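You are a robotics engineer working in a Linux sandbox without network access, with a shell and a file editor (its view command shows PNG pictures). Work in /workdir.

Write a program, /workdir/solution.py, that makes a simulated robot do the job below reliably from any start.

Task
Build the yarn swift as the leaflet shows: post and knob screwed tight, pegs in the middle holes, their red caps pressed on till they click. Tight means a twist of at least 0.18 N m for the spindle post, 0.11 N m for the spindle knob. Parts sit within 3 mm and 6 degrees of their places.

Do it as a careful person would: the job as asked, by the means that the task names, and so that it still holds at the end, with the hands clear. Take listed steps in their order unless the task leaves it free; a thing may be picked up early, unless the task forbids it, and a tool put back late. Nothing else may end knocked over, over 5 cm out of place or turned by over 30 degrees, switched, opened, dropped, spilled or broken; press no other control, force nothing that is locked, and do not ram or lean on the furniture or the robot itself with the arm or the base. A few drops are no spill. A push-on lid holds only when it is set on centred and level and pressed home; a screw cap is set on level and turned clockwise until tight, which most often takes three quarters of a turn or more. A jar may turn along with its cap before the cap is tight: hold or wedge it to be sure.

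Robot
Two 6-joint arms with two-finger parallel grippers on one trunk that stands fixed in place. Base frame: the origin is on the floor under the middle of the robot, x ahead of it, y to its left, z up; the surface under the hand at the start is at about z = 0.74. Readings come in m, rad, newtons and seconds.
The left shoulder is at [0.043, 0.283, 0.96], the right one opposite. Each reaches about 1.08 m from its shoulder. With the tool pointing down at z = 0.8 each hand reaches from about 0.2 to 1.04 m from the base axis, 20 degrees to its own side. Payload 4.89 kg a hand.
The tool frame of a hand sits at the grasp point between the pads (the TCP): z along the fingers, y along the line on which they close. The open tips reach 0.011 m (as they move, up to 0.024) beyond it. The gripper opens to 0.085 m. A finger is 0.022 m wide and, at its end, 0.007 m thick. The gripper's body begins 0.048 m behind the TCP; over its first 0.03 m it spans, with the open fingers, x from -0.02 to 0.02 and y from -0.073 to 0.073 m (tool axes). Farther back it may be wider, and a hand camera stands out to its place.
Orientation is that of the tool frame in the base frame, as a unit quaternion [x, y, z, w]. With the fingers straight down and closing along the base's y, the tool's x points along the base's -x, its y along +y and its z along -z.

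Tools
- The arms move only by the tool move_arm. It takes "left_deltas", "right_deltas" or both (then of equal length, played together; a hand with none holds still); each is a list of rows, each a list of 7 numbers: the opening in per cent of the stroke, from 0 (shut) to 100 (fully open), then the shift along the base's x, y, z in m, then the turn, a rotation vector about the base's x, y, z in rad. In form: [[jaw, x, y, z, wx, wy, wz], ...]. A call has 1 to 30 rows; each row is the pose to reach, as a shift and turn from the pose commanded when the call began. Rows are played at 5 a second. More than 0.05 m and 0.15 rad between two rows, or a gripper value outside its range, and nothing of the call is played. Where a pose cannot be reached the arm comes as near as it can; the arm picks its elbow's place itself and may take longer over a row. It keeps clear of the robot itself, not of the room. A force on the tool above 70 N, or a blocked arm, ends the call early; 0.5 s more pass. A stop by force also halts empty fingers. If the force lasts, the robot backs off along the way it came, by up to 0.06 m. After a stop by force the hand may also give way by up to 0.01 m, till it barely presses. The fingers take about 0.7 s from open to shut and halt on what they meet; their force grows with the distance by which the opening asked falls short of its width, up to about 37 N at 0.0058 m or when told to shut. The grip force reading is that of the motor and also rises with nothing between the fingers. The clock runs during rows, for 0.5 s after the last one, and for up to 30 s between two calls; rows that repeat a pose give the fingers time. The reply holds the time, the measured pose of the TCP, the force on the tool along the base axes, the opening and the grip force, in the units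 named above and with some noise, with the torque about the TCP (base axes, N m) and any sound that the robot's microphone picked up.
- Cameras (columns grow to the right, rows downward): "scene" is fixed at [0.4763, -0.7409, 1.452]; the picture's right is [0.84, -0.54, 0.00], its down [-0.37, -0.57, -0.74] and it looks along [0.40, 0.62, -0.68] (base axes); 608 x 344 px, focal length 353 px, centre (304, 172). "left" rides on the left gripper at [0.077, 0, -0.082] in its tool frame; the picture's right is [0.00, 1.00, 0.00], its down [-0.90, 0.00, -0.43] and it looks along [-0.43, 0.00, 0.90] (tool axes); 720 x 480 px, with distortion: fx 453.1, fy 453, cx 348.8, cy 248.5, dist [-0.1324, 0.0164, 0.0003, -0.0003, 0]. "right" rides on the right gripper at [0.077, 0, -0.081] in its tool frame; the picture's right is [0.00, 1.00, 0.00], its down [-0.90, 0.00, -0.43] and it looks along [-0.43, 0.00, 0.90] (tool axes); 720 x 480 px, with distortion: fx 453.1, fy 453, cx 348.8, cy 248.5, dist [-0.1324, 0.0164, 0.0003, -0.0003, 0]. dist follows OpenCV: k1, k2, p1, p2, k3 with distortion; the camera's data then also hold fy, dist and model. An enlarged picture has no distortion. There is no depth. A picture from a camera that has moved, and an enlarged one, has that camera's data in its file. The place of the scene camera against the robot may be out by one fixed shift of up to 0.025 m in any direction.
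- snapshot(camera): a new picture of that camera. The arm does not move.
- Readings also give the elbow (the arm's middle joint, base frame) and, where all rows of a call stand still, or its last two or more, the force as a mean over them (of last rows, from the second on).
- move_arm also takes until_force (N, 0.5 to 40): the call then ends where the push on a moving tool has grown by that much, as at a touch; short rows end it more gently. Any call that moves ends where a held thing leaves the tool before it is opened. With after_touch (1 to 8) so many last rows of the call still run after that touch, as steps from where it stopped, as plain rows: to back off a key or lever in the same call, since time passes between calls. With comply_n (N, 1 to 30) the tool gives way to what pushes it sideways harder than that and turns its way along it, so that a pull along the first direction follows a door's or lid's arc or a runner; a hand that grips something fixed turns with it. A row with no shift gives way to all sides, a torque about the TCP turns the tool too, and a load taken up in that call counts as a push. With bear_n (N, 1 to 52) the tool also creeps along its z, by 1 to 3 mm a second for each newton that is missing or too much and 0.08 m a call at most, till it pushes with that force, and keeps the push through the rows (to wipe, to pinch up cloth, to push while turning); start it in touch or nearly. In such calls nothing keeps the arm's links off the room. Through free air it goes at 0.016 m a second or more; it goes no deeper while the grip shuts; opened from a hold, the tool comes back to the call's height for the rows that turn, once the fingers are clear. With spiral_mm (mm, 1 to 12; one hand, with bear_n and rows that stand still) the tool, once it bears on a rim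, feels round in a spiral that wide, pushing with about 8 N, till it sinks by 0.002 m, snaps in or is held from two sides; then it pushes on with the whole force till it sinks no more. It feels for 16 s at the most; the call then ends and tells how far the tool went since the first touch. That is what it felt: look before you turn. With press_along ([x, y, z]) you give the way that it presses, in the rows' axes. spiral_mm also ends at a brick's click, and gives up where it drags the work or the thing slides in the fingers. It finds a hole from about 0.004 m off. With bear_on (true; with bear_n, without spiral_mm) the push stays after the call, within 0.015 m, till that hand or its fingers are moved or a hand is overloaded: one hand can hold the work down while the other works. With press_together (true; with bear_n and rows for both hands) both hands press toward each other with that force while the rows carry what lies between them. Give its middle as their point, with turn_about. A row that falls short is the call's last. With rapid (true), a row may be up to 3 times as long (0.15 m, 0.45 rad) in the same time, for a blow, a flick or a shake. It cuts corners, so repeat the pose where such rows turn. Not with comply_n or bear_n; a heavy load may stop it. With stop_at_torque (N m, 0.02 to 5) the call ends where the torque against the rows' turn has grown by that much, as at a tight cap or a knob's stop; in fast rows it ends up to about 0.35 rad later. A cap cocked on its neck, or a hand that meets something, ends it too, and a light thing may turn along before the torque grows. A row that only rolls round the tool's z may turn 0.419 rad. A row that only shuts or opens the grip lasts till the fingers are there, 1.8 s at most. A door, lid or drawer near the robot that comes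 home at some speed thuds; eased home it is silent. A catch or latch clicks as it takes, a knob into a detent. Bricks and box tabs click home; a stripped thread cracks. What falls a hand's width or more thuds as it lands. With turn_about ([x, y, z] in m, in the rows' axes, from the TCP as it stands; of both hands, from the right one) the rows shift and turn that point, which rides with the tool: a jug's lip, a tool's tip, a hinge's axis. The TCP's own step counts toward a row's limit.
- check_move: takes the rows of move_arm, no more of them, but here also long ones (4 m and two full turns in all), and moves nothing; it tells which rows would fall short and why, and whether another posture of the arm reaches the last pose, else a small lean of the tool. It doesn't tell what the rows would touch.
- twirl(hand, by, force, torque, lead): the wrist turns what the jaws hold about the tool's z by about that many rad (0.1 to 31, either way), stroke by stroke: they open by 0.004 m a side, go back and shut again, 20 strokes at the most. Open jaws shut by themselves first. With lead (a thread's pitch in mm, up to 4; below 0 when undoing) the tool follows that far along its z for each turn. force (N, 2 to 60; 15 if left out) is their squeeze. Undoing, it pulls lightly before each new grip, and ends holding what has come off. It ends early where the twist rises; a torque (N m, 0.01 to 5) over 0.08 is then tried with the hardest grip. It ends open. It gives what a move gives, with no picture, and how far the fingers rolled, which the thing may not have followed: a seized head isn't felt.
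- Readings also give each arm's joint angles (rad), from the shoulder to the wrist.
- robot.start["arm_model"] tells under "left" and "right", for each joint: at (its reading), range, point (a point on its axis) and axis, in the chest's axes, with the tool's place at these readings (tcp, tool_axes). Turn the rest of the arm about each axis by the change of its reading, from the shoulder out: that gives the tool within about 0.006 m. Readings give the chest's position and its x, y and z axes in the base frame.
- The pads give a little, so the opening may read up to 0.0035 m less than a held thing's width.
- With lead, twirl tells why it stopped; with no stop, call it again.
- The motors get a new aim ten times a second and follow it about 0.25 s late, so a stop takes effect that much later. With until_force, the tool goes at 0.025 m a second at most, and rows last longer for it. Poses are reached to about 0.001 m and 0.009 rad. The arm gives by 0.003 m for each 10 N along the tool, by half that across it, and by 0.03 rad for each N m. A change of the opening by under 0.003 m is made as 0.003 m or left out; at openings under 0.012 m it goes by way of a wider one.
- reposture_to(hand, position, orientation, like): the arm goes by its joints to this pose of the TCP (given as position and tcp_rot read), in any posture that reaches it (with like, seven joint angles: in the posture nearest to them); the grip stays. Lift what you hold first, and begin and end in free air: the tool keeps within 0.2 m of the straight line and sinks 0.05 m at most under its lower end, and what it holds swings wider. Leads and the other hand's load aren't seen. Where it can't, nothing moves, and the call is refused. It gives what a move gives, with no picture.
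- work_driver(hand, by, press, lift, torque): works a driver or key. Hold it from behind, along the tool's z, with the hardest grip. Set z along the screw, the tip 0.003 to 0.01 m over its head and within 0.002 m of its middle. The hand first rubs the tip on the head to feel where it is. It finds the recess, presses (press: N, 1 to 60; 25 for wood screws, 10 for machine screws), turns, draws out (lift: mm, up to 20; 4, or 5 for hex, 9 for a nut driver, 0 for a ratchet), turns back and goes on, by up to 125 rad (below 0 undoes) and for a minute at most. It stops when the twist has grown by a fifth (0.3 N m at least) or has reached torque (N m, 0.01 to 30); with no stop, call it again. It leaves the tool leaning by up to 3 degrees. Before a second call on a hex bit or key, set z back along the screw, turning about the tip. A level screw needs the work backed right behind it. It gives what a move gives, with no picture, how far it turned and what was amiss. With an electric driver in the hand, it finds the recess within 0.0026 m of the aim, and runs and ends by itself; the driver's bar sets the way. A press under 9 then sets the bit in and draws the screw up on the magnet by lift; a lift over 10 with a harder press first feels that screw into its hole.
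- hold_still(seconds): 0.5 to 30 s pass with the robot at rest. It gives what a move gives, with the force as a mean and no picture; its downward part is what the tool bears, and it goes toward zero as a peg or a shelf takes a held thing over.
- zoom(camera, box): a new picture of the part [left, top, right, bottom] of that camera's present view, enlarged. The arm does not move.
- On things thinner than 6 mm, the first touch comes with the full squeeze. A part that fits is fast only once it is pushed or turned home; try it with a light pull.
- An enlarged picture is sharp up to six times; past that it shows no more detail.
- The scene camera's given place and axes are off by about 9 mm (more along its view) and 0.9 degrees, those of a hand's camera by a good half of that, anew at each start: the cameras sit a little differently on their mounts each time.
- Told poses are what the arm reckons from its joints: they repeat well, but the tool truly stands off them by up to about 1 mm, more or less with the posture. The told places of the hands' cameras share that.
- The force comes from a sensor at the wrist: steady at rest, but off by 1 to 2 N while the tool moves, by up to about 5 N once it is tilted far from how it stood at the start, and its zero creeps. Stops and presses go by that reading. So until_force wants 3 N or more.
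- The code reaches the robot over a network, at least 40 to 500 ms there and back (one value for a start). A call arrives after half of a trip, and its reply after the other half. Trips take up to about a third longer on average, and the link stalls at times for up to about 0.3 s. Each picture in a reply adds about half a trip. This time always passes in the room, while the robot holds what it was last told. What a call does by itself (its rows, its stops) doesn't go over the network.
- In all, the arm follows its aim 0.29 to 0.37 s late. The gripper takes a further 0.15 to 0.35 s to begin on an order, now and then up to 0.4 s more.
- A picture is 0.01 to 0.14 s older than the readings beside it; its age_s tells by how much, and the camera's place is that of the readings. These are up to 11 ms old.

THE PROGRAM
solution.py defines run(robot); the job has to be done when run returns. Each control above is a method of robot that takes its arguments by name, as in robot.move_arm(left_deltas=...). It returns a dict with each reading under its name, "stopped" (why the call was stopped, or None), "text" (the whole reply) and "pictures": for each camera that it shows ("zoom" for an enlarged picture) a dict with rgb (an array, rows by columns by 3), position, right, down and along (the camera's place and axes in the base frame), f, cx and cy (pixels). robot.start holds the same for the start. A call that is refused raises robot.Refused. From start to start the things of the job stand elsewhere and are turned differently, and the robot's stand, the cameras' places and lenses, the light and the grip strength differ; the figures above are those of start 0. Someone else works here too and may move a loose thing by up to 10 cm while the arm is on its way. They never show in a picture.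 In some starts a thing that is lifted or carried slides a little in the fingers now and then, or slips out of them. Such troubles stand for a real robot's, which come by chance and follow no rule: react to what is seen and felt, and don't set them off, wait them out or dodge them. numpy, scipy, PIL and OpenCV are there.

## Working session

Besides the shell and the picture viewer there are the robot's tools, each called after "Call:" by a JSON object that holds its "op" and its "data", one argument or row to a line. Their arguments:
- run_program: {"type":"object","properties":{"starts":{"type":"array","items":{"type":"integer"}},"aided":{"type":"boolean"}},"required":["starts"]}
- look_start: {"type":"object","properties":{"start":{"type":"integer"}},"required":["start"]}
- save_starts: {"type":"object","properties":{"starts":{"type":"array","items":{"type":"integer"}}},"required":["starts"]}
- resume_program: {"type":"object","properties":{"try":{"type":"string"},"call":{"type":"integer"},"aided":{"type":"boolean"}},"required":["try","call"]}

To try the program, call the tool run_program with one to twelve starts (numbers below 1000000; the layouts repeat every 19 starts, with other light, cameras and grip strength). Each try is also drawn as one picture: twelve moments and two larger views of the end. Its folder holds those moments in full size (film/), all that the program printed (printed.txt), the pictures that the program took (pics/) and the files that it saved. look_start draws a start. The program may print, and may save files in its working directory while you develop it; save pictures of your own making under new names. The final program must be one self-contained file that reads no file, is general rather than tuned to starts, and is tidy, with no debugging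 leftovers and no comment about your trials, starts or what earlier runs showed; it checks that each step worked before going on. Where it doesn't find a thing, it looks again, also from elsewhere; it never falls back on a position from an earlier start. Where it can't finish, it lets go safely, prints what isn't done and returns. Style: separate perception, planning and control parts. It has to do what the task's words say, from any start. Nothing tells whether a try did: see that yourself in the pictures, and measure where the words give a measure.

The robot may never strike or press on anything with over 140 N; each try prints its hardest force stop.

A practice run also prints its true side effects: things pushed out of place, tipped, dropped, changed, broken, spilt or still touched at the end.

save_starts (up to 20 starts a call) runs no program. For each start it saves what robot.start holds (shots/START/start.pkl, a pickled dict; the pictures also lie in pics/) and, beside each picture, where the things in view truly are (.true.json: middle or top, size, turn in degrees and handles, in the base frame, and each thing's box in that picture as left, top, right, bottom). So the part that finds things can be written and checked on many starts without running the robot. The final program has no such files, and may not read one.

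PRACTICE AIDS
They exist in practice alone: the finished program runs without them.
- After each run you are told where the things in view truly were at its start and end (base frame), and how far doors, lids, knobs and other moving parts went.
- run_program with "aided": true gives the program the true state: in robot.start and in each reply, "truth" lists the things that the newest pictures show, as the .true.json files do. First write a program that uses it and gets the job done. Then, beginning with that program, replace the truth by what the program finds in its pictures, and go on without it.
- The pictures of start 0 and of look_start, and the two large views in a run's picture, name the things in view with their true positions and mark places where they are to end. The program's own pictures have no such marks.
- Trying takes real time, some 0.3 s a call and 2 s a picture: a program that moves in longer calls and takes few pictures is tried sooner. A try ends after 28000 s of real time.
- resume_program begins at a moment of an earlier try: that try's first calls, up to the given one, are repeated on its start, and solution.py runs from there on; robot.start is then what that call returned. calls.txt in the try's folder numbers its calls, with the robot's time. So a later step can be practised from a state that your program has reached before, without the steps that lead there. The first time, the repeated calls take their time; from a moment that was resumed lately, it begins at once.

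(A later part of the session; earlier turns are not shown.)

```bash
cd /workdir && sed -n 1,400p src/b_perception.py
```

```text
# ======================================================================================
# Perception
# ======================================================================================

OFF_TABLE, TABLE, RED, BRASS, DARK_WOOD, LIGHT_WOOD, WHITE, GREY, OTHER = range(9)


class View:
    """One picture with its camera; mount corrects the camera's told place and axes."""

    def __init__(self, picture, mount=np.zeros(6), fingers=()):
        self.rgb = picture["rgb"]
        self.fingers = list(fingers)
        self.focal = np.array([picture["f"], picture.get("fy", picture["f"])])
        self.centre = np.array([picture["cx"], picture["cy"]])
        self.size = np.array(self.rgb.shape[1::-1])
        self.lens = np.zeros(5) if picture.get("dist") is None else np.array(picture["dist"])
        left, _, right = np.linalg.svd(np.column_stack([picture[k] for k in ("right", "down", "along")]))
        self.told = pose(picture["position"], left @ right)
        self.mount_on(mount)
        self._tensors, self._materials = {}, None

    def mount_on(self, mount):
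        self.frame = self.told @ pose(mount[:3], Rotation.from_rotvec(mount[3:6]).as_matrix())
        self.eye = self.frame[:3, 3]

    def project(self, points):
        local = to_local(self.frame, points)
        depth = np.maximum(local[..., 2], 0.01)
        x, y = np.clip(local[..., 0] / depth, -1.4, 1.4), np.clip(local[..., 1] / depth, -1.4, 1.4)
        k1, k2, p1, p2, k3 = self.lens
        r2 = x * x + y * y
        gain = 1 + r2 * (k1 + r2 * (k2 + r2 * k3))
        bent = np.stack([x * gain + 2 * p1 * x * y + p2 * (r2 + 2 * x * x),
                         y * gain + 2 * p2 * x * y + p1 * (r2 + 2 * y * y)], -1)
        return bent * self.focal + self.centre

    def pixels_per_metre(self, points):
        return self.focal[0] / np.maximum(to_local(self.frame, points)[..., 2], 0.01)

    def sees(self, points, solids=(), margin=-0.4 * MM, finger_margin=2 * MM):
        pixels = self.project(points)
        seen = ((pixels > 4) & (pixels < self.size - 5)).all(-1) & (to_local(self.frame, points)[..., 2] > 0.03)
        for solid, grown in [(s, finger_margin) for s in self.fingers] + [(s, margin) for s in solids]:
            seen[seen] = ~solid.hides(self.eye, points[seen], grown)
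        return seen

    def colours(self, blur):
        """Redness, blueness and brightness, as logarithms: light and shade only shift them."""
        logs = np.log(cv2.GaussianBlur(self.rgb.astype(np.float32), (0, 0), blur) + 8)
        return np.dstack([logs[..., 0] - logs[..., 1], logs[..., 2] - logs[..., 1], logs[..., 1]])

    def edge_strength(self, pixels, normals, blur=1.0):
        """How fast the colour changes along the normals, scaled to the height of a step."""
        blur = max(1.0, round(float(blur) * 2) / 2)
        if blur not in self._tensors:
            colours = self.colours(blur) * np.float32([2.0, 1.3, 0.6])
            dx, dy = (cv2.Sobel(colours, cv2.CV_32F, i, 1 - i) * (blur + 1) / 4 for i in (1, 0))
            self._tensors[blur] = np.dstack([(dx * dx).sum(2), (dx * dy).sum(2), (dy * dy).sum(2)])
        pixels = pixels.astype(np.float32)
        tensor = cv2.remap(self._tensors[blur], pixels[..., 0], pixels[..., 1], cv2.INTER_LINEAR)
        nx, ny = normals[:, :1], normals[:, 1:]
        across = tensor[..., 0] * nx * nx + 2 * tensor[..., 1] * nx * ny + tensor[..., 2] * ny * ny
        along = tensor[..., 0] + tensor[..., 2] - across
        return np.sqrt(np.maximum(across - along, 0))

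    def materials(self):
        """Label each pixel by its colour against the table's; only the table top is labelled."""
        if self._materials is None:
            colours = self.colours(0.8)
            green = (colours[..., 0] + colours[..., 1] < -0.22) & (colours[..., 1] < -0.05) & (colours[..., 0] < 0)
            labels = np.full(green.shape, OFF_TABLE, np.uint8)
            if green.mean() > 0.03:
                labels[:] = OTHER
                red, blue, light = np.moveaxis(colours - np.median(colours[green], 0), -1, 0)
                labels[(red > 0.11) & (light > -0.15)] = LIGHT_WOOD
                labels[(red > 0.1) & (red < 0.28) & (blue > 0.05) & (light <= -0.15)] = GREY
                labels[(red > 0.05) & (red < 0.26) & (blue > 0.13) & (light > 0.05)] = WHITE
                labels[(red > 0.33) & (red + blue > 0.2) & (light < 0.08)] = DARK_WOOD
                labels[(red > 0.25) & (blue < -0.45)] = BRASS
                labels[red > 0.68] = RED
                labels[(np.abs(red) < 0.1) & (np.abs(blue) < 0.12)] = TABLE
                labels[~convex_cover(labels == TABLE, 3000)] = OFF_TABLE
            self._materials = labels
        return self._materials


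def convex_cover(mask, least_area):
    """The convex hull of all large patches of a mask."""
    opened = cv2.morphologyEx(mask.astype(np.uint8), cv2.MORPH_OPEN, np.ones((5, 5), np.uint8))
    contours, _ = cv2.findContours(opened, cv2.RETR_EXTERNAL, cv2.CHAIN_APPROX_SIMPLE)
    large = [contour for contour in contours if cv2.contourArea(contour) > least_area]
    cover = np.zeros(mask.shape, np.uint8)
    if large:
        cv2.fillConvexPoly(cover, cv2.convexHull(np.concatenate(large)), 1)
    return cover > 0


# --------------------------------------------------------------------------------------
# Fitting a shape's edges to pictures
# --------------------------------------------------------------------------------------

def circle_samples(x, z, radius, spacing):
    angles = np.linspace(0, 2 * np.pi, int(np.clip(2 * np.pi * radius / spacing, 20, 64)), endpoint=False)
    outward = np.column_stack([np.cos(angles), np.sin(angles), np.zeros_like(angles)])
    return outward * radius + (x, 0, z), np.cross(UP, outward), outward


def line_samples(start, end, spacing):
    length = np.linalg.norm(end - start)
    count = int(np.ceil(length / spacing))
    shares = (np.arange(count) + 0.5) / count
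    return start + shares[:, None] * (end - start), np.tile((end - start) / length, (count, 1))


def profile_samples(profile, eye, spacing):
    """The contour of a turned surface as it is seen from the eye."""
    closed = np.vstack([[0, profile[0, 1]], profile, [0, profile[-1, 1]]])
    steps = np.diff(closed, axis=0)
    normals = np.column_stack([steps[:, 1], -steps[:, 0]])
    samples = []
    for i, (radius, z) in enumerate(profile):
        points, tangents, outward = circle_samples(0, z, radius, spacing)
        facing = [((eye - points) * (outward * n[0] + UP * n[1])).sum(1) > 0 for n in normals[i:i + 2]]
        samples.append((points[facing[0] != facing[1]], tangents[facing[0] != facing[1]]))
    for (r0, z0), (r1, z1), (out, up) in zip(profile, profile[1:], normals[1:]):
        cosine = (out * r0 + up * (z0 - eye[2])) / (out * np.hypot(*eye[:2]) + 1e-12)
        if abs(cosine) < 1 and z1 - z0 > 1.5 * MM:
            for side in (-1, 1):
                outward = heading(np.arctan2(eye[1], eye[0]) + side * np.arccos(cosine))
                samples.append(line_samples(outward * r0 + UP * z0, outward * r1 + UP * z1, spacing))
    return samples


def visible_edges(view, members, frame, obstacles):
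    """Points on the visible edges of shapes that sit at fixed offsets from a frame.

    Gives the points in that frame, their pixels and the edges' normals in the picture.
    """
    own, points, tangents, owners = [], [], [], []
    for shape, offset in members:
        eye = to_local(frame @ offset, view.eye)
        spacing = max(1.2 * MM, 2.5 * np.linalg.norm(eye) / view.focal[0])
        samples = [(-1, line_samples(start, end, 3 * spacing)) for start, end in shape.lines]
        samples += [(-1, circle_samples(*rim, spacing)) for rim in shape.rims]
        for i, profile in enumerate(shape.profiles):
            samples += [(len(own) + i, sample) for sample in profile_samples(profile, eye, spacing)]
        for owner, sample in samples:
            points.append(to_world(offset, sample[0]))
            tangents.append(sample[1] @ offset[:3, :3].T)
            owners.append(np.full(len(sample[0]), owner))
        own += [solid.placed(frame @ offset) for solid in shape.solids]
    points, tangents, owners = np.concatenate(points), np.concatenate(tangents), np.concatenate(owners)
    seen = view.sees(to_world(frame, points), obstacles)
    for i, solid in enumerate(own):
        seen &= (owners == i) | ~solid.hides(view.eye, to_world(frame, points), -0.3 * MM)
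    points, tangents = points[seen], tangents[seen]
    pixels = view.project(to_world(frame, points))
    along = view.project(to_world(frame, points + tangents * MM)) - pixels
    normals = along[:, ::-1] * (1, -1) / (np.linalg.norm(along, axis=1, keepdims=True) + 1e-9)
    return points, pixels, normals


EDGE_FLOOR = 0.07


def match_edges(view, pixels, normals, reach):
    """The offset in pixels of the best edge along each normal, and whether there is one."""
    steps = np.linspace(-1, 1, int(np.clip(4 * reach.max(), 9, 61)))
    offsets = reach[:, None] * steps
    strength = view.edge_strength(pixels[:, None] + normals[:, None] * offsets[..., None], normals,
                                  np.median(reach) / 8)
    peaks = (strength[:, 1:-1] >= strength[:, :-2]) & (strength[:, 1:-1] >= strength[:, 2:])
    merit = peaks * np.minimum(strength[:, 1:-1], 0.6) * np.exp(-0.7 * steps[1:-1] ** 2)
    rows, best = np.arange(len(pixels)), merit.argmax(1) + 1
    before, at, after = (strength[rows, best + k] for k in (-1, 0, 1))
    fraction = 0.5 * (before - after) / np.minimum(before - 2 * at + after, -1e-9)
    found = (merit.max(1) > 0) & (at > EDGE_FLOOR)
    return reach * (steps[best] + np.clip(fraction, -1, 1) * (steps[1] - steps[0])), found


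@dataclass
class Fit:
    frame: np.ndarray
    support: float      # share of the visible edges that the pictures confirm
    count: int

    def beats(self, other, margin):
        """Tell whether this fit is better than another, and not just because less of it is in view."""
        return (self.support > other.support + margin
                and self.count * (self.support - 0.3) > other.count * (other.support - 0.3))


def search_shift(views, members, frame, obstacles, directions, reach, grid=25):
    """Shift a frame within a plane to where the pictures show its edges best; also give the score."""
    steps = np.linspace(-reach, reach, grid)
    shifts = np.array(list(itertools.product(steps, steps))) @ directions
    total, count = np.zeros(len(shifts)), 1
    for view in views:
        points, _, normals = visible_edges(view, members, frame, obstacles)
        if len(points):
            thin = slice(None, None, len(points) // 250 + 1)
            world = to_world(frame, points[thin])
            blur = np.median(view.pixels_per_metre(world)) * (steps[1] - steps[0]) * 0.6
            strength = view.edge_strength(view.project(world[:, None] + shifts), normals[thin], blur)
            total, count = total + np.minimum(strength, 0.35).sum(0), count + len(world)
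    return shifted(frame, shifts[total.argmax()]), total.max() / count


def fit_shape(views, members, frame, spread, obstacles=(), axes=np.eye(3), search=0.0, reach=3 * MM):
    """Fit the pose of shapes to the edges in pictures.

    spread tells how unsure the pose is: three shifts and three turns, along the given axes.
    """
    spread, prior = np.array(spread, float), frame
    free = spread > 0
    if search:
        plane = axes.T[np.argsort(-spread[:3], kind="stable")[:2]]
        frame, _ = search_shift(views, members, frame, obstacles, plane, search)
    basis = np.kron(np.eye(2), axes)[:, free]
    support, count = 0.0, 0
    for reach in (reach, reach * 0.7, reach * 0.5, 1.0 * MM, 0.7 * MM, 0.7 * MM):
        rows, errors, sizes, count = [], [], [], 0
        for view in views:
            points, pixels, normals = visible_edges(view, members, frame, obstacles)
            if len(points) < 3:
                continue
            world = to_world(frame, points)
            scale = view.pixels_per_metre(world)
            offsets, found = match_edges(view, pixels, normals, np.maximum(reach * scale, 2.0))
            slope = np.column_stack([((view.project(world + step) - pixels) * normals).sum(1) / 1e-4
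                                     for step in np.eye(3) * 1e-4])
            rows.append(np.hstack([slope, np.cross(world - frame[:3, 3], slope)])[found] @ basis)
            errors.append(offsets[found])
            sizes.append(np.maximum(0.25 * reach * scale, 0.5)[found])
            count += len(points)
        if sum(map(len, errors)) < 8:
            return Fit(frame, 0.0, count)
        rows, errors, sizes = np.concatenate(rows), np.concatenate(errors), np.concatenate(sizes)
        moved = change_between(prior, frame) @ basis
        stiffness = np.diag(spread[free] ** -2.0)
        step = np.zeros(free.sum())
        for _ in range(5):
            weights = min(1, 20 / len(errors)) / (sizes ** 2 + (errors - rows @ step) ** 2)
            weighted = rows.T * weights
            step = np.linalg.solve(weighted @ rows + stiffness, weighted @ errors - stiffness @ moved)
        frame = changed(frame, basis @ step)
        support = float((np.abs(errors - rows @ step) < 2.2 * sizes).sum() / count)
    return Fit(frame, support, count)


def fit_likeliest(views, members, guesses, directions, reach, spread, obstacles=(), axes=np.eye(3)):
    """Shift each guess to where it fits the pictures best, refine the likeliest and give the best fit."""
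    scored = [search_shift(views, members, guess, obstacles, directions, reach) for guess in guesses]
    likeliest = sorted(scored, key=lambda pair: -pair[1])[:4]
    return max((fit_shape(views, members, frame, spread, obstacles, axes, reach=reach / 3) for frame, _ in likeliest),
               key=lambda fit: fit.support)


def alone(kind):
    return [(SHAPES[kind], np.eye(4))]


ON_TABLE = (5 * MM, 5 * MM, 0, 0, 0, 0.1)
PROPPED = (5 * MM, 5 * MM, 5 * MM, 0.05, 0.05, 0.1)
LEVEL = np.eye(3)[:2]


# --------------------------------------------------------------------------------------
# Searching the table
# --------------------------------------------------------------------------------------

class TopView:
    """The materials on a level plane over the table, pooled from several views."""
    CELL = 2.5 * MM

    def __init__(self, views, obstacles=(), z=TABLE_Z + 0.016, xs=(0.45, 1.35), ys=(-0.85, 0.9)):
        grid = np.meshgrid(np.arange(*xs, self.CELL), np.arange(*ys, self.CELL), [z], indexing="ij")
        self.points = np.stack(grid, -1)[:, :, 0]
        votes = np.zeros(self.points.shape[:2] + (OTHER + 1,), np.float32)
        for view in views:
            seen = view.sees(self.points, obstacles, 3 * MM, 6 * MM)
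            pixels = np.rint(view.project(self.points[seen])).astype(int)
            rays = self.points[seen] - view.eye
            steepness = (rays[:, 2] / np.linalg.norm(rays, axis=1)) ** 4
            votes[(*np.nonzero(seen), view.materials()[pixels[:, 1], pixels[:, 0]])] += steepness
        self.seen = votes.sum(2) > 0
        self.shares = votes / np.maximum(votes.sum(2, keepdims=True), 1e-6)

    def erase(self, solids, margin, materials=range(OTHER + 1)):
        """Take known things out of the further search."""
        for solid in solids:
            level = self.points.copy()
            level[..., 2] = np.minimum(level[..., 2], solid.frame[2, 3])
            self.shares[solid.distance(level) < margin] *= ~np.isin(range(OTHER + 1), materials)

    def best_place(self, materials, length, width, ring=8 * MM):
        """Where a patch of this size fills best and its surround least: score, x, y and yaw.

        Without a width the patch is a disc as wide as length.
        """
        filled = self.shares[..., list(materials)].sum(2)
        count = int(np.hypot(length, width or 0) / 2 / self.CELL + ring / self.CELL) + 2
        x, y = np.mgrid[-count:count + 1, -count:count + 1] * self.CELL
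        best = (-1.0, 0.0, 0.0, 0.0)
        for yaw in np.arange(0, np.pi, width / length / 2) if width else [0.0]:
            along, across = x * np.cos(yaw) + y * np.sin(yaw), y * np.cos(yaw) - x * np.sin(yaw)
            out = np.maximum(abs(along) - length / 2, abs(across) - width / 2) if width else np.hypot(x, y) - length / 2
            inside, around = out < 0, (out > 3 * MM) & (out < 3 * MM + ring)
            kernel = inside / inside.sum() - around / around.sum()
            score = cv2.filter2D(filled, -1, kernel.astype(np.float32), borderType=cv2.BORDER_CONSTANT)
            cell = np.unravel_index(score.argmax(), score.shape)
            best = max(best, (float(score[cell]), *self.points[cell][:2], yaw))
        return best


def find_table_edge(views):
    """The x of the table's front edge."""
    top = TopView(views, z=TABLE_Z, ys=(-0.4, 0.4))
    return float(top.points[np.argmax(top.shares[..., TABLE].mean(1) > 0.4), 0, 0])


def find_leaflet(views):
    """The leaflet as a slab that leans back from its lower edge, or None."""
    top = TopView(views, z=TABLE_Z, xs=(0.8, 1.3), ys=(-0.65, 0.65))
    covered = (top.seen & (top.shares[..., TABLE] < 0.5)).astype(np.uint8)
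    broad = cv2.morphologyEx(covered, cv2.MORPH_OPEN, cv2.getStructuringElement(cv2.MORPH_ELLIPSE, (31, 31)))
    paper = convex_cover(covered & cv2.dilate(broad, np.ones((9, 9), np.uint8)), 2000)
    if not paper.any():
        return None
    contour = cv2.findContours(paper.astype(np.uint8), cv2.RETR_EXTERNAL, cv2.CHAIN_APPROX_NONE)[0][0]
    corners = cv2.approxPolyDP(contour, 4, True)[:, 0]
    corners = top.points[corners[:, 1], corners[:, 0]]
    sides = [(a, b) for a, b in zip(corners, np.roll(corners, 1, 0)) if abs(a[1] - b[1]) > max(abs(a[0] - b[0]), 0.15)]
    if not sides:
        return None
    a, b = min(sides, key=lambda side: side[0][0] + side[1][0])
    half = np.linalg.norm(b - a) / 2 + 0.015
    yaw = wrap(np.arctan2(b[1] - a[1], b[0] - a[0]) - np.pi / 2, np.pi)
    return box((0, -half, -0.15), (0.2, half, 0.32)).placed(pose((a + b) / 2, turn(UP, yaw) @ turn((0, 1, 0), 0.4)))


def find_washers(views):
    """Rough poses of the two washers on their holder."""
    top = TopView(views)
    frames = []
    for _ in range(2):
        score, x, y, _ = top.best_place([BRASS], 0.028, None)
        if score > 0.2:
            frames.append(upright(x, y, TABLE_Z + HOLDER_SEAT))
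            top.erase([cylinder(0.03, 0, 0.01).placed(frames[-1])], 0)
    return frames


def notch_evidence(views, kind, frame, obstacles):
    """How strongly edges run across the top of a bar where an open notch would have them."""
    _, width, height, notch = BARS[kind]
    marks = Shape([], [(np.array([x, -width / 3, height]), np.array([x, width / 3, height]))
                       for x in (-notch / 2, notch / 2)])
    strengths = [0.0]
    for view in views:
        points, pixels, normals = visible_edges(view, [(marks, np.eye(4))], frame, obstacles)
        if len(points) >= 4:
            across = pixels[:, None] + normals[:, None] * np.arange(-2, 2.1, 0.5)[:, None]
            strengths.append(view.edge_strength(across, normals).max(1).mean())
    return max(strengths)


def resting_poses(kind, x, y, yaw):
    """The ways in which a part can rest on the table, the usual one first; yaw is where a long one points."""
    if kind in BARS:
        rolls = (0, np.pi / 2, -np.pi / 2, np.pi) + (2.62, -2.62) * (kind == "lower base")
        return [resting(kind, x, y, yaw, roll=roll) for roll in rolls]
    if kind == "peg":
        yaws = [yaw + off + turned for off in (0, -0.08, 0.08) for turned in (0, np.pi)]
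        return [resting(kind, x, y, angle, np.pi / 2) for angle in yaws] + [resting(kind, x, y)]
    poses = [upright(x, y)]
    if kind in ("knob", "cap"):
        poses.append(resting(kind, x, y, pitch=np.pi))
    pitches = {"washer": (), "cap": (np.pi / 4, np.pi / 2, 1.94, 2.48)}.get(kind, (np.pi / 2,))
    return poses + [resting(kind, x, y, angle, pitch) for pitch in pitches for angle in np.arange(36) * np.pi / 18]


def ledges(x, y, reach, obstacles):
    """The heights over the table of the low things within reach of a place."""
    tops = [(solid, solid.frame[2, 3] + solid.extent()[2]) for solid in obstacles]
    return {round(top - TABLE_Z, 3) for solid, top in tops
            if top < TABLE_Z + 0.025 and solid.distance(np.array([x, y, top])) < reach}


def propped_poses(kind, x, y, yaw, obstacles):
    """The ways in which a part can lean or lie on other things at a place."""
    flat, leaning = resting_poses(kind, x, y, yaw)[:4 if kind in BARS else 2 if kind == "peg" else 1], []
    if kind in BARS:
        leaning = [resting(kind, x, y, yaw, side * pitch, roll * np.pi / 2)
                   for side in (-1, 1) for pitch in (0.07, 0.14, 0.22, 0.32) for roll in range(4)]
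        leaning += [resting(kind, x, y, yaw, roll=roll) for roll in (0.3, 0.6, -0.3, -0.6)]
    elif kind == "peg":
```

```bash
cd /workdir && sed -n 400,760p src/b_perception.py
```

```text
    elif kind == "peg":
        leaning = [resting(kind, x, y, yaw + turned, np.pi / 2 + side * pitch)
                   for turned in (0, np.pi) for pitch in (0.16, 0.23, 0.32, 0.45) for side in (-1, 1)]
    heights = ledges(x, y, BARS[kind][0] / 2 if kind in BARS else 0.03 if kind == "peg" else 6 * MM, obstacles)
    return leaning + [shifted(frame, UP * height) for frame in flat for height in heights]


def fit_resting(views, kind, x, y, yaw, obstacles):
    """Fit a part near a place to pictures from several sides, trying less usual poses while it fits poorly.

    A cap is too round to tell its attitude from afar.
    """
    poses = resting_poses(kind, x, y, yaw)
    fit = fit_likeliest(views, alone(kind), poses[:1], LEVEL, 0.012, ON_TABLE, obstacles)
    for guesses, spread, enough, gain in ((poses[1:], ON_TABLE, 0.5 if kind == "cap" else 0.75, 0.03),
                                          (propped_poses(kind, x, y, yaw, obstacles), PROPPED, 0.6, 0.13)):
        if guesses and fit.support < enough:
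            reach = 0.018 if kind in BARS else 0.012
            other = fit_likeliest(views, alone(kind), guesses, LEVEL, reach, spread, obstacles)
            note("  other pose", kind, fit.support, fit.count, other.support, other.count, other.frame[:3, 3], other.frame[2, :3])
            fit = other if other.beats(fit, gain) else fit
    note(" found?", kind, fit.frame[:3, 3], fit.frame[2, :3], fit.support, fit.count)
    return fit


def find_bars(top, views, kinds, obstacles):
    """Find those of a pair of bars that are named in kinds: a dict of their poses."""
    if not kinds:
        return {}
    frames = []
    for _ in kinds:
        score, x, y, yaw = top.best_place(MATERIALS[kinds[0]], *BARS[kinds[0]][:2])
        if score > 0.3:
            fit = fit_shape(views, alone(kinds[0]), upright(x, y, yaw=yaw), ON_TABLE, obstacles, reach=8 * MM)
            frames.append(fit.frame)
            top.erase(Part(kinds[0], fit.frame).solids(), 7 * MM)
    frames.sort(key=lambda frame: -notch_evidence(views, kinds[0], frame, obstacles))
    if len(frames) < len(kinds):
        return {}
    return {kind: fit_resting(views, kind, *frame[:2, 3], yaw_of(frame), obstacles).frame
            for kind, frame in zip(kinds, frames)}


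def find_rack(views, obstacles):
    """The pose of the peg rack, or None."""
    top = TopView(views, obstacles)
    score, x, y, yaw = top.best_place([GREY], *RACK_SIZE[:2])
    if score < 0.15:
        return None
    members = alone("rack") + [(SHAPES["peg"], seat) for seat in rack_seats(np.eye(4))]
    spread = (0.02, 0.01, 0, 0, 0, 0.1)
    return fit_shape(views, members, upright(x, y, yaw=yaw), spread, obstacles, search=0.025, reach=5 * MM).frame


PALE = [LIGHT_WOOD, WHITE, GREY, OTHER]
MATERIALS = {"lower base": [DARK_WOOD], "upper base": [DARK_WOOD], "lower arm": PALE[:2], "upper arm": PALE[:2],
             "cap": [RED], "washer": [BRASS], "knob": [DARK_WOOD], "spacer": [WHITE], "peg": PALE, "post": PALE,
             "rack": [GREY], "holder": [GREY]}
# The length and width of the patch by which a small part shows from above; no width stands for a disc.
PATCHES = {"cap": (0.024, None), "washer": (0.028, None), "knob": (0.031, None), "spacer": (0.036, None),
           "peg": (0.085, 0.016), "post": (0.036, None)}
# The patches to look for at each height: of what lies on the table, of what lies on a bar, of a standing peg.
SEARCH_PLANES = {0.016: PATCHES, 0.03: PATCHES, 0.06: {"peg": (0.018, None)}}


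def find_small(top, views, kind, patch, obstacles):
    """The pose of one more small part of this kind, or None."""
    for _ in range(3):
        score, x, y, yaw = top.best_place(MATERIALS[kind], *patch)
        if score < 0.2:
            break
        note(" small", kind, score)
        fit = fit_resting(views, kind, x, y, yaw, obstacles)
        shown = (fit.support > 0.5 and fit.count > 200) if kind == "peg" else (fit.support > 0.4 and fit.count > 30)
        if shown and clearance(placed_spheres(kind, fit.frame), obstacles) > -6 * MM:
            top.erase(Part(kind, fit.frame).solids(), 7 * MM)
            return fit.frame
        top.erase([cylinder(0.015, 0, 0.01).placed(upright(x, y))], 6 * MM)
    return None


# --------------------------------------------------------------------------------------
# Keeping the scene up to date
# --------------------------------------------------------------------------------------

def find_fixtures(scene, views, washers):
    """Enter the table, the leaflet, the washers on their holder and the pegs in their rack."""
    scene.table_edge, scene.leaflet = find_table_edge(views), find_leaflet(views)
    scene.holder_seats = washers
    for part, frame in zip(scene.all_of("washer"), washers):
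        part.settle(frame)
    scene.one("holder").settle(upright(*(washers[0] + washers[1])[:2, 3] / 2), "fixed")
    rack = scene.one("rack")
    rack.settle(find_rack(views, scene.solids()), "fixed")
    for part, frame in zip(scene.all_of("peg"), [] if rack.frame is None else rack_seats(rack.frame)):
        part.settle(frame)


def shows(scene, views, kind, frame, without):
    """Fit a part near a pose; give the pose found, or None where the pictures speak against it."""
    fit = fit_shape(views, alone(kind), frame, ON_TABLE, scene.solids(without))
    note("  check", kind, (fit.frame - frame)[:3, 3] * 1000, fit.support, fit.count)
    if fit.count < 20:
        return frame
    return fit.frame if fit.support > 0.4 else None


def surely_shows(scene, views, kind, frame):
    """Tell whether both the edges and the colour in the pictures put a part at a pose."""
    solids = scene.solids()
    fit = fit_shape(views, alone(kind), frame, ON_TABLE, solids)
    body = max(SHAPES[kind].solids, key=lambda solid: solid.half.prod())
    points = to_world(frame @ body.frame, [body.half * (0.6 * heading(angle) + 0.4 * UP) for angle in range(6)])
    labels = [view.materials()[y, x] for view in views
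              for x, y in np.rint(view.project(points[view.sees(points, solids)])).astype(int)]
    note("  there?", kind, fit.support, fit.count, np.isin(labels, MATERIALS[kind]).sum(), len(labels))
    return fit.support > 0.45 and np.isin(labels, MATERIALS[kind]).sum() > 0.5 * len(labels)


def unknown_things(scene, views, height):
    """The top view at a height over the table, without the colours of what is known there."""
    top = TopView(views, scene.solids(), TABLE_Z + height)
    top.erase([scene.leaflet] if scene.leaflet else [], 0.035)
    for part in scene.parts:
        if part.state not in ("lost", "held"):
            top.erase(part.solids(), 5 * MM, MATERIALS[part.kind] + [GREY, OTHER])
    return top


def find_on_table(scene, views):
    known = scene.solids()
    for height, patches in SEARCH_PLANES.items():
        if not scene.in_state("lost"):
            return
        top = unknown_things(scene, views, height)
        for kinds in (list(BARS)[:2], list(BARS)[2:]):
            lost = [kind for kind in kinds if scene.one(kind).state == "lost" and patches is PATCHES]
            for kind, frame in find_bars(top, views, lost, known).items():
                scene.one(kind).settle(frame)
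        for kind, patch in patches.items():
            for part in scene.all_of(kind):
                if part.state == "lost":
                    part.settle(find_small(top, views, kind, patch, known))


def find_lost(scene, views):
    """Look for lost parts in their rack or on their holder, all over the table, and in their seats."""
    for part in scene.in_state("lost"):
        for frame in scene.stores(part.kind):
            if part.state == "lost" and surely_shows(scene, views, part.kind, frame):
                part.settle(frame)
    find_on_table(scene, views)
    for part in scene.in_state("lost") if scene.built(False) else ():
        for seat in scene.open_seats():
            if (part.state == "lost" and seat.kind == part.kind and seat.part is None
                    and surely_shows(scene, views, part.kind, scene.place_of(seat))):
                scene.fill(seat, part)


def members_of(seats):
    return [(SHAPES[seat.kind], seat.place) for seat in seats]


def fit_cross(views, seats, frame, spread, obstacles):
    """Fit the swift's foot or its arms near a pose; where that fits poorly, try all other turns too."""
    fit = fit_shape(views, members_of(seats), frame, spread, obstacles, reach=4 * MM)
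    if fit.support > 0.7 or fit.count < 100:
        return fit
    period = np.pi if len(seats) == 1 else np.pi / 2
    guesses = [frame @ upright(0, 0, 0, yaw) for yaw in np.arange(-period / 2, period / 2, 0.04)]
    scores = [search_shift(views, members_of(seats[:2]), guess, obstacles, LEVEL, 4 * MM, 5)[1] for guess in guesses]
    turned = fit_shape(views, members_of(seats), guesses[np.argmax(scores)], spread, obstacles, reach=6 * MM)
    return turned if turned.support > fit.support + 0.03 else fit


def refit_swift(scene, views, load=()):
    """Follow turns and small shifts of the swift's foot and arms; tell whether the pictures agree with it."""
    agrees = True
    for turns in (False, True):
        seats = scene.built(turns)
        if not seats:
            scene.move_swift(scene.base, scene.base)
            continue
        frame = scene.rotor if turns else scene.base
        others = scene.solids([seat.part for seat in seats]) + list(load)
        fit = fit_cross(views, seats, frame, (MM, MM, 0, 0, 0, 0.1) if turns else ON_TABLE, others)
        note("swift", turns, (fit.frame - frame)[:3, 3] * 1000, wrap(yaw_of(fit.frame) - yaw_of(frame)), fit.support, fit.count)
        if fit.support < 0.4 or fit.count < 100:
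            agrees &= fit.count < 100
        elif turns:
            scene.move_swift(scene.base, fit.frame)
        else:
            scene.move_swift(fit.frame, shifted(scene.rotor, (fit.frame - frame)[:3, 3]))
    return agrees


def find_swift(scene, views):
    """Find the swift again after it was shoved."""
    seats = scene.built(False)
    if len(seats) == 1:
        scene.vacate(seats[0])
        return
    others = scene.solids(scene.in_state("built"))
    _, x, y, yaw = TopView(views, others).best_place([DARK_WOOD], BASE_LENGTH, BASE_WIDTH)
    guesses = [scene.base, upright(x, y, yaw=yaw_of(scene.base) + wrap(yaw - yaw_of(scene.base), np.pi / 2))]
    base = fit_likeliest(views, members_of(seats[:2]), guesses, LEVEL, 0.015, ON_TABLE, others).frame
    scene.move_swift(base, base @ inverse(scene.base) @ scene.rotor)
    refit_swift(scene, views)


def update_scene(scene, views):
    """Bring the scene up to date from wide pictures of the whole table."""
    if scene.built(False) and not refit_swift(scene, views):
        find_swift(scene, views)
    on_axis = [seat for seat in scene.seats if seat.part is not None and seat.kind not in ("peg", "cap")]
    on_arms = [seat for seat in scene.seats if seat.part is not None and seat.kind in ("peg", "cap")]
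    for seat in on_arms or on_axis[-1:]:
        if shows(scene, views, seat.kind, seat.part.frame, [seat.part]) is None:
            scene.vacate(seat)
    for part in scene.in_state("loose"):
        frame = shows(scene, views, part.kind, part.frame, [part])
        if frame is None or flat_distance(frame, part.frame) > 2 * MM:
            part.settle(frame)
    find_lost(scene, views)


def locate_part(scene, views, part):
    """The pose of a part from close by, or None where it is not there; a loose one may prove to be toppled."""
    others = scene.solids([part])
    fit = fit_shape(views, alone(part.kind), part.frame, ON_TABLE, others, search=6 * MM, reach=2 * MM)
    note("inspect", part.kind, (fit.frame - part.frame)[:3, 3] * 1000, fit.support, fit.count)
    if part.state == "loose" and fit.support < (0.9 if part.kind == "cap" else 0.75 if part.kind in BARS else 0.6):
        axis = long_axis(part.kind, part.frame)
        x, y, _ = to_world(part.frame, body_middle(part.kind))
        guesses = resting_poses(part.kind, x, y, np.arctan2(axis[1], axis[0]))
        guesses += [shifted(fit.frame, axis * step) for step in np.arange(-7, 8) * 0.015 if part.kind in BARS]
        other = fit_likeliest(views, alone(part.kind), guesses, LEVEL, 8 * MM, ON_TABLE, others)
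        note("  or", other.frame[2, :3], other.support, other.count)
        fit = other if other.support > 0.6 and other.beats(fit, 0.08) else fit
    return fit.frame if fit.support > 0.45 else None


def locate_load(views, part, tool, pads, obstacles=()):
    """The pose of a held part, which may have slid down or swung between the pads; None where it is not seen.

    One picture tells little of a small part's distance, so that is left alone while the part sits firm.
    """
    axes, long = tool[:3, :3], part.kind in BARS or part.kind in ("peg", "post")
    spread = (2 * MM, MM, 0, 0, 0.005 * long, 0.01)
    firm = fit_shape(views, alone(part.kind), part.frame, spread, obstacles, axes, reach=2 * MM)
    note("in hand", part.kind, change_between(part.frame, firm.frame) @ np.kron(np.eye(2), axes) * 1000, firm.support, firm.count)
    aside = abs(to_local(tool, firm.frame[:3, 3])[0] - to_local(tool, part.frame[:3, 3])[0])
    if firm.support > (0.9 if long else 0.7) and aside < 1.3 * MM:
        return firm.frame
    swings = np.arange(-0.6, 0.61, 0.05) if part.kind in BARS else np.arange(-0.2, 0.21, 0.1) * (part.kind != "cap")
    guesses = [pose(pads, turn(axes[:, 1], swing)) @ shifted(part.frame, -pads - 5 * MM * UP) for swing in swings]
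    directions = np.array([UP, axes[:, 0] * (0.3 if long else 0.05)])
    spread = ((2 if long else 0.4) * MM, MM, 5 * MM, 0, 0.1 * (part.kind != "cap"), 0.01)
    slid = fit_likeliest(views, alone(part.kind), guesses, directions, 0.01, spread, obstacles, axes)
    note("   slid?", change_between(part.frame, slid.frame) @ np.kron(np.eye(2), axes) * 1000, slid.support, slid.count)
    risen = to_world(slid.frame, to_local(part.frame, pads))[2] - pads[2] > 1.5 * MM
    best = slid if slid.support > firm.support + (0.25 if risen else 0.08 if long else -0.03) else firm
    note("   SLID" if best is slid else "   firm")
    return best.frame if best.support > 0.5 else None


def mouth_of(scene, seat):
    """The point at which a part first meets the swift."""
    return scene.place_of(seat)[:3, 3] + UP * (0 if seat.kind == "peg" else seat.entry - 5 * MM)


def arm_of(scene, seat):
    """The swift's arm that has the hole for a peg's seat."""
    return scene.one("lower arm" if abs(seat.place[1, 3]) < 0.01 else "upper arm")


def steady_arm(scene, view, seat, goal, load):
    """The pose of the arm that has a peg's hole, or None where that hole has moved away from under a goal."""
    arm, offset = arm_of(scene, seat), (goal - scene.place_of(seat))[:3, 3]
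    spread = (0.7 * MM, 0.7 * MM, 0.3 * MM, 0.003, 0.01, 0.02)
    fit = fit_shape([view], alone(arm.kind), shifted(arm.frame, offset), spread, scene.solids([arm]) + load,
                    arm.frame[:3, :3], reach=1.5 * MM)
    hole = fit.frame @ inverse(arm.frame) @ scene.place_of(seat)
    note("  hole", (hole - goal)[:3, 3] * 1000, fit.support, fit.count)
    return fit.frame if fit.support > 0.7 and flat_distance(hole, goal) < 1.5 * MM else None


def dip_of_hole(scene, view, seat, frame, load):
    """How far a peg's hole has sunk since its arm had a pose; the arm can only rock about the hub."""
    arm = arm_of(scene, seat)
    hole = to_local(arm.frame, scene.place_of(seat)[:3, 3])
    guesses = [frame @ pose(rotation=turn((0, 1, 0), np.sign(hole[0]) * pitch)) for pitch in (0, 0.015, 0.03)]
    fit = max((fit_shape([view], alone(arm.kind), guess, (0.1 * MM, 0.1 * MM, 0.1 * MM, 0.002, 0.02, 0.01),
                         scene.solids([arm]) + load, frame[:3, :3], reach=1.5 * MM) for guess in guesses),
              key=lambda fit: fit.support)
    note("  hole", (to_world(fit.frame, hole) - to_world(frame, hole)) * 1000, fit.support, fit.count)
    return to_world(frame, hole)[2] - to_world(fit.frame, hole)[2]


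def locate_seat(scene, view, seat, load):
    """The pose that a part has to take, from a close picture of what it goes onto; None where that has gone."""
    place, spread = scene.place_of(seat), (2 * MM, 2 * MM, 0, 0, 0, 0)
    if seat.kind in ("upper base", "post"):
        target = scene.one("lower base")
    elif seat.kind == "peg":
        target = arm_of(scene, seat)
        spread = (2 * MM, 2 * MM, MM, 0, 0, 0.01)
    elif seat.kind == "cap":
        target = min(scene.all_of("peg"), key=lambda peg: flat_distance(peg.frame, place))
        spread = (3 * MM, 3 * MM, MM, 0.02, 0.02, 0)
    else:
        target = scene.one("post")
    members = [(STUD if seat.kind == "post" else SHAPES[target.kind], inverse(place) @ target.frame)]
    fit = fit_shape([view], members, place, spread, scene.solids([target]) + load, search=3 * MM, reach=1.5 * MM)
    note("seat", seat.kind, (fit.frame - place)[:3, 3] * 1000, fit.support, fit.count)
    if fit.count < 15 and seat.kind not in ("peg", "cap"):
        return place
    return pose(fit.frame[:3, 3], place[:3, :3]) if fit.support > 0.4 else None


# --------------------------------------------------------------------------------------
# Calibrating a hand's camera
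# --------------------------------------------------------------------------------------

def calibrate(views, washers, mount):
    """Find how a camera truly sits on its hand, from several views of the two washers.

    Gives the mount, the washers' poses and the share of their edges that agree with both.
    """
    values = np.concatenate([mount, *[frame[:3, 3] for frame in washers]])
    expected = np.concatenate([np.zeros(6), values[6:]])
    spread = np.array([6 * MM] * 3 + [0.01] * 3 + [0.02, 0.02, 0.001] * 2)
    support = 0.0
    for search, tolerance in ((28 * MM, 0.5 * MM), (8 * MM, 0.3 * MM), (3 * MM, 0.2 * MM), (MM, 0.1 * MM)):
        matches, count = [], 1
        pair = [(SHAPES["washer"], pose(position)) for position in values[6:].reshape(2, 3)]
        for view, i in itertools.product(views, (0, 1)):
            view.mount_on(values)
            frame = search_shift([view], pair, np.eye(4), (), LEVEL, search)[0] @ pair[i][1]
            fit = fit_shape([view], alone("washer"), frame, (0.02, 0.02, 0.01, 0, 0, 0), search=search / 5)
            points, pixels, normals = visible_edges(view, alone("washer"), fit.frame, ())
            count += len(points)
            if fit.support > 0.4 and len(points) > 30:
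                scale = view.pixels_per_metre(to_world(fit.frame, points))
                offsets, found = match_edges(view, pixels, normals, np.maximum(0.7 * MM * scale, 2.0))
                edges = pixels + normals * offsets[:, None]
                matches.append((view, i, points[found], edges[found], normals[found], scale[found]))

        def errors(values):
            rows = []
            for view, i, points, edges, normals, scale in matches:
                view.mount_on(values)
                pixels = view.project(points + values[6 + 3 * i:9 + 3 * i])
                rows.append(((edges - pixels) * normals).sum(1) / scale / tolerance)
            return np.concatenate(rows + [(values - expected) / spread])

        values = least_squares(errors, values, loss="soft_l1", x_scale=spread).x
        support = float((np.abs(errors(values)[:-12]) * tolerance < 0.5 * MM).sum() / count)
    return values[:6], [pose(values[6:9]), pose(values[9:12])], support
```

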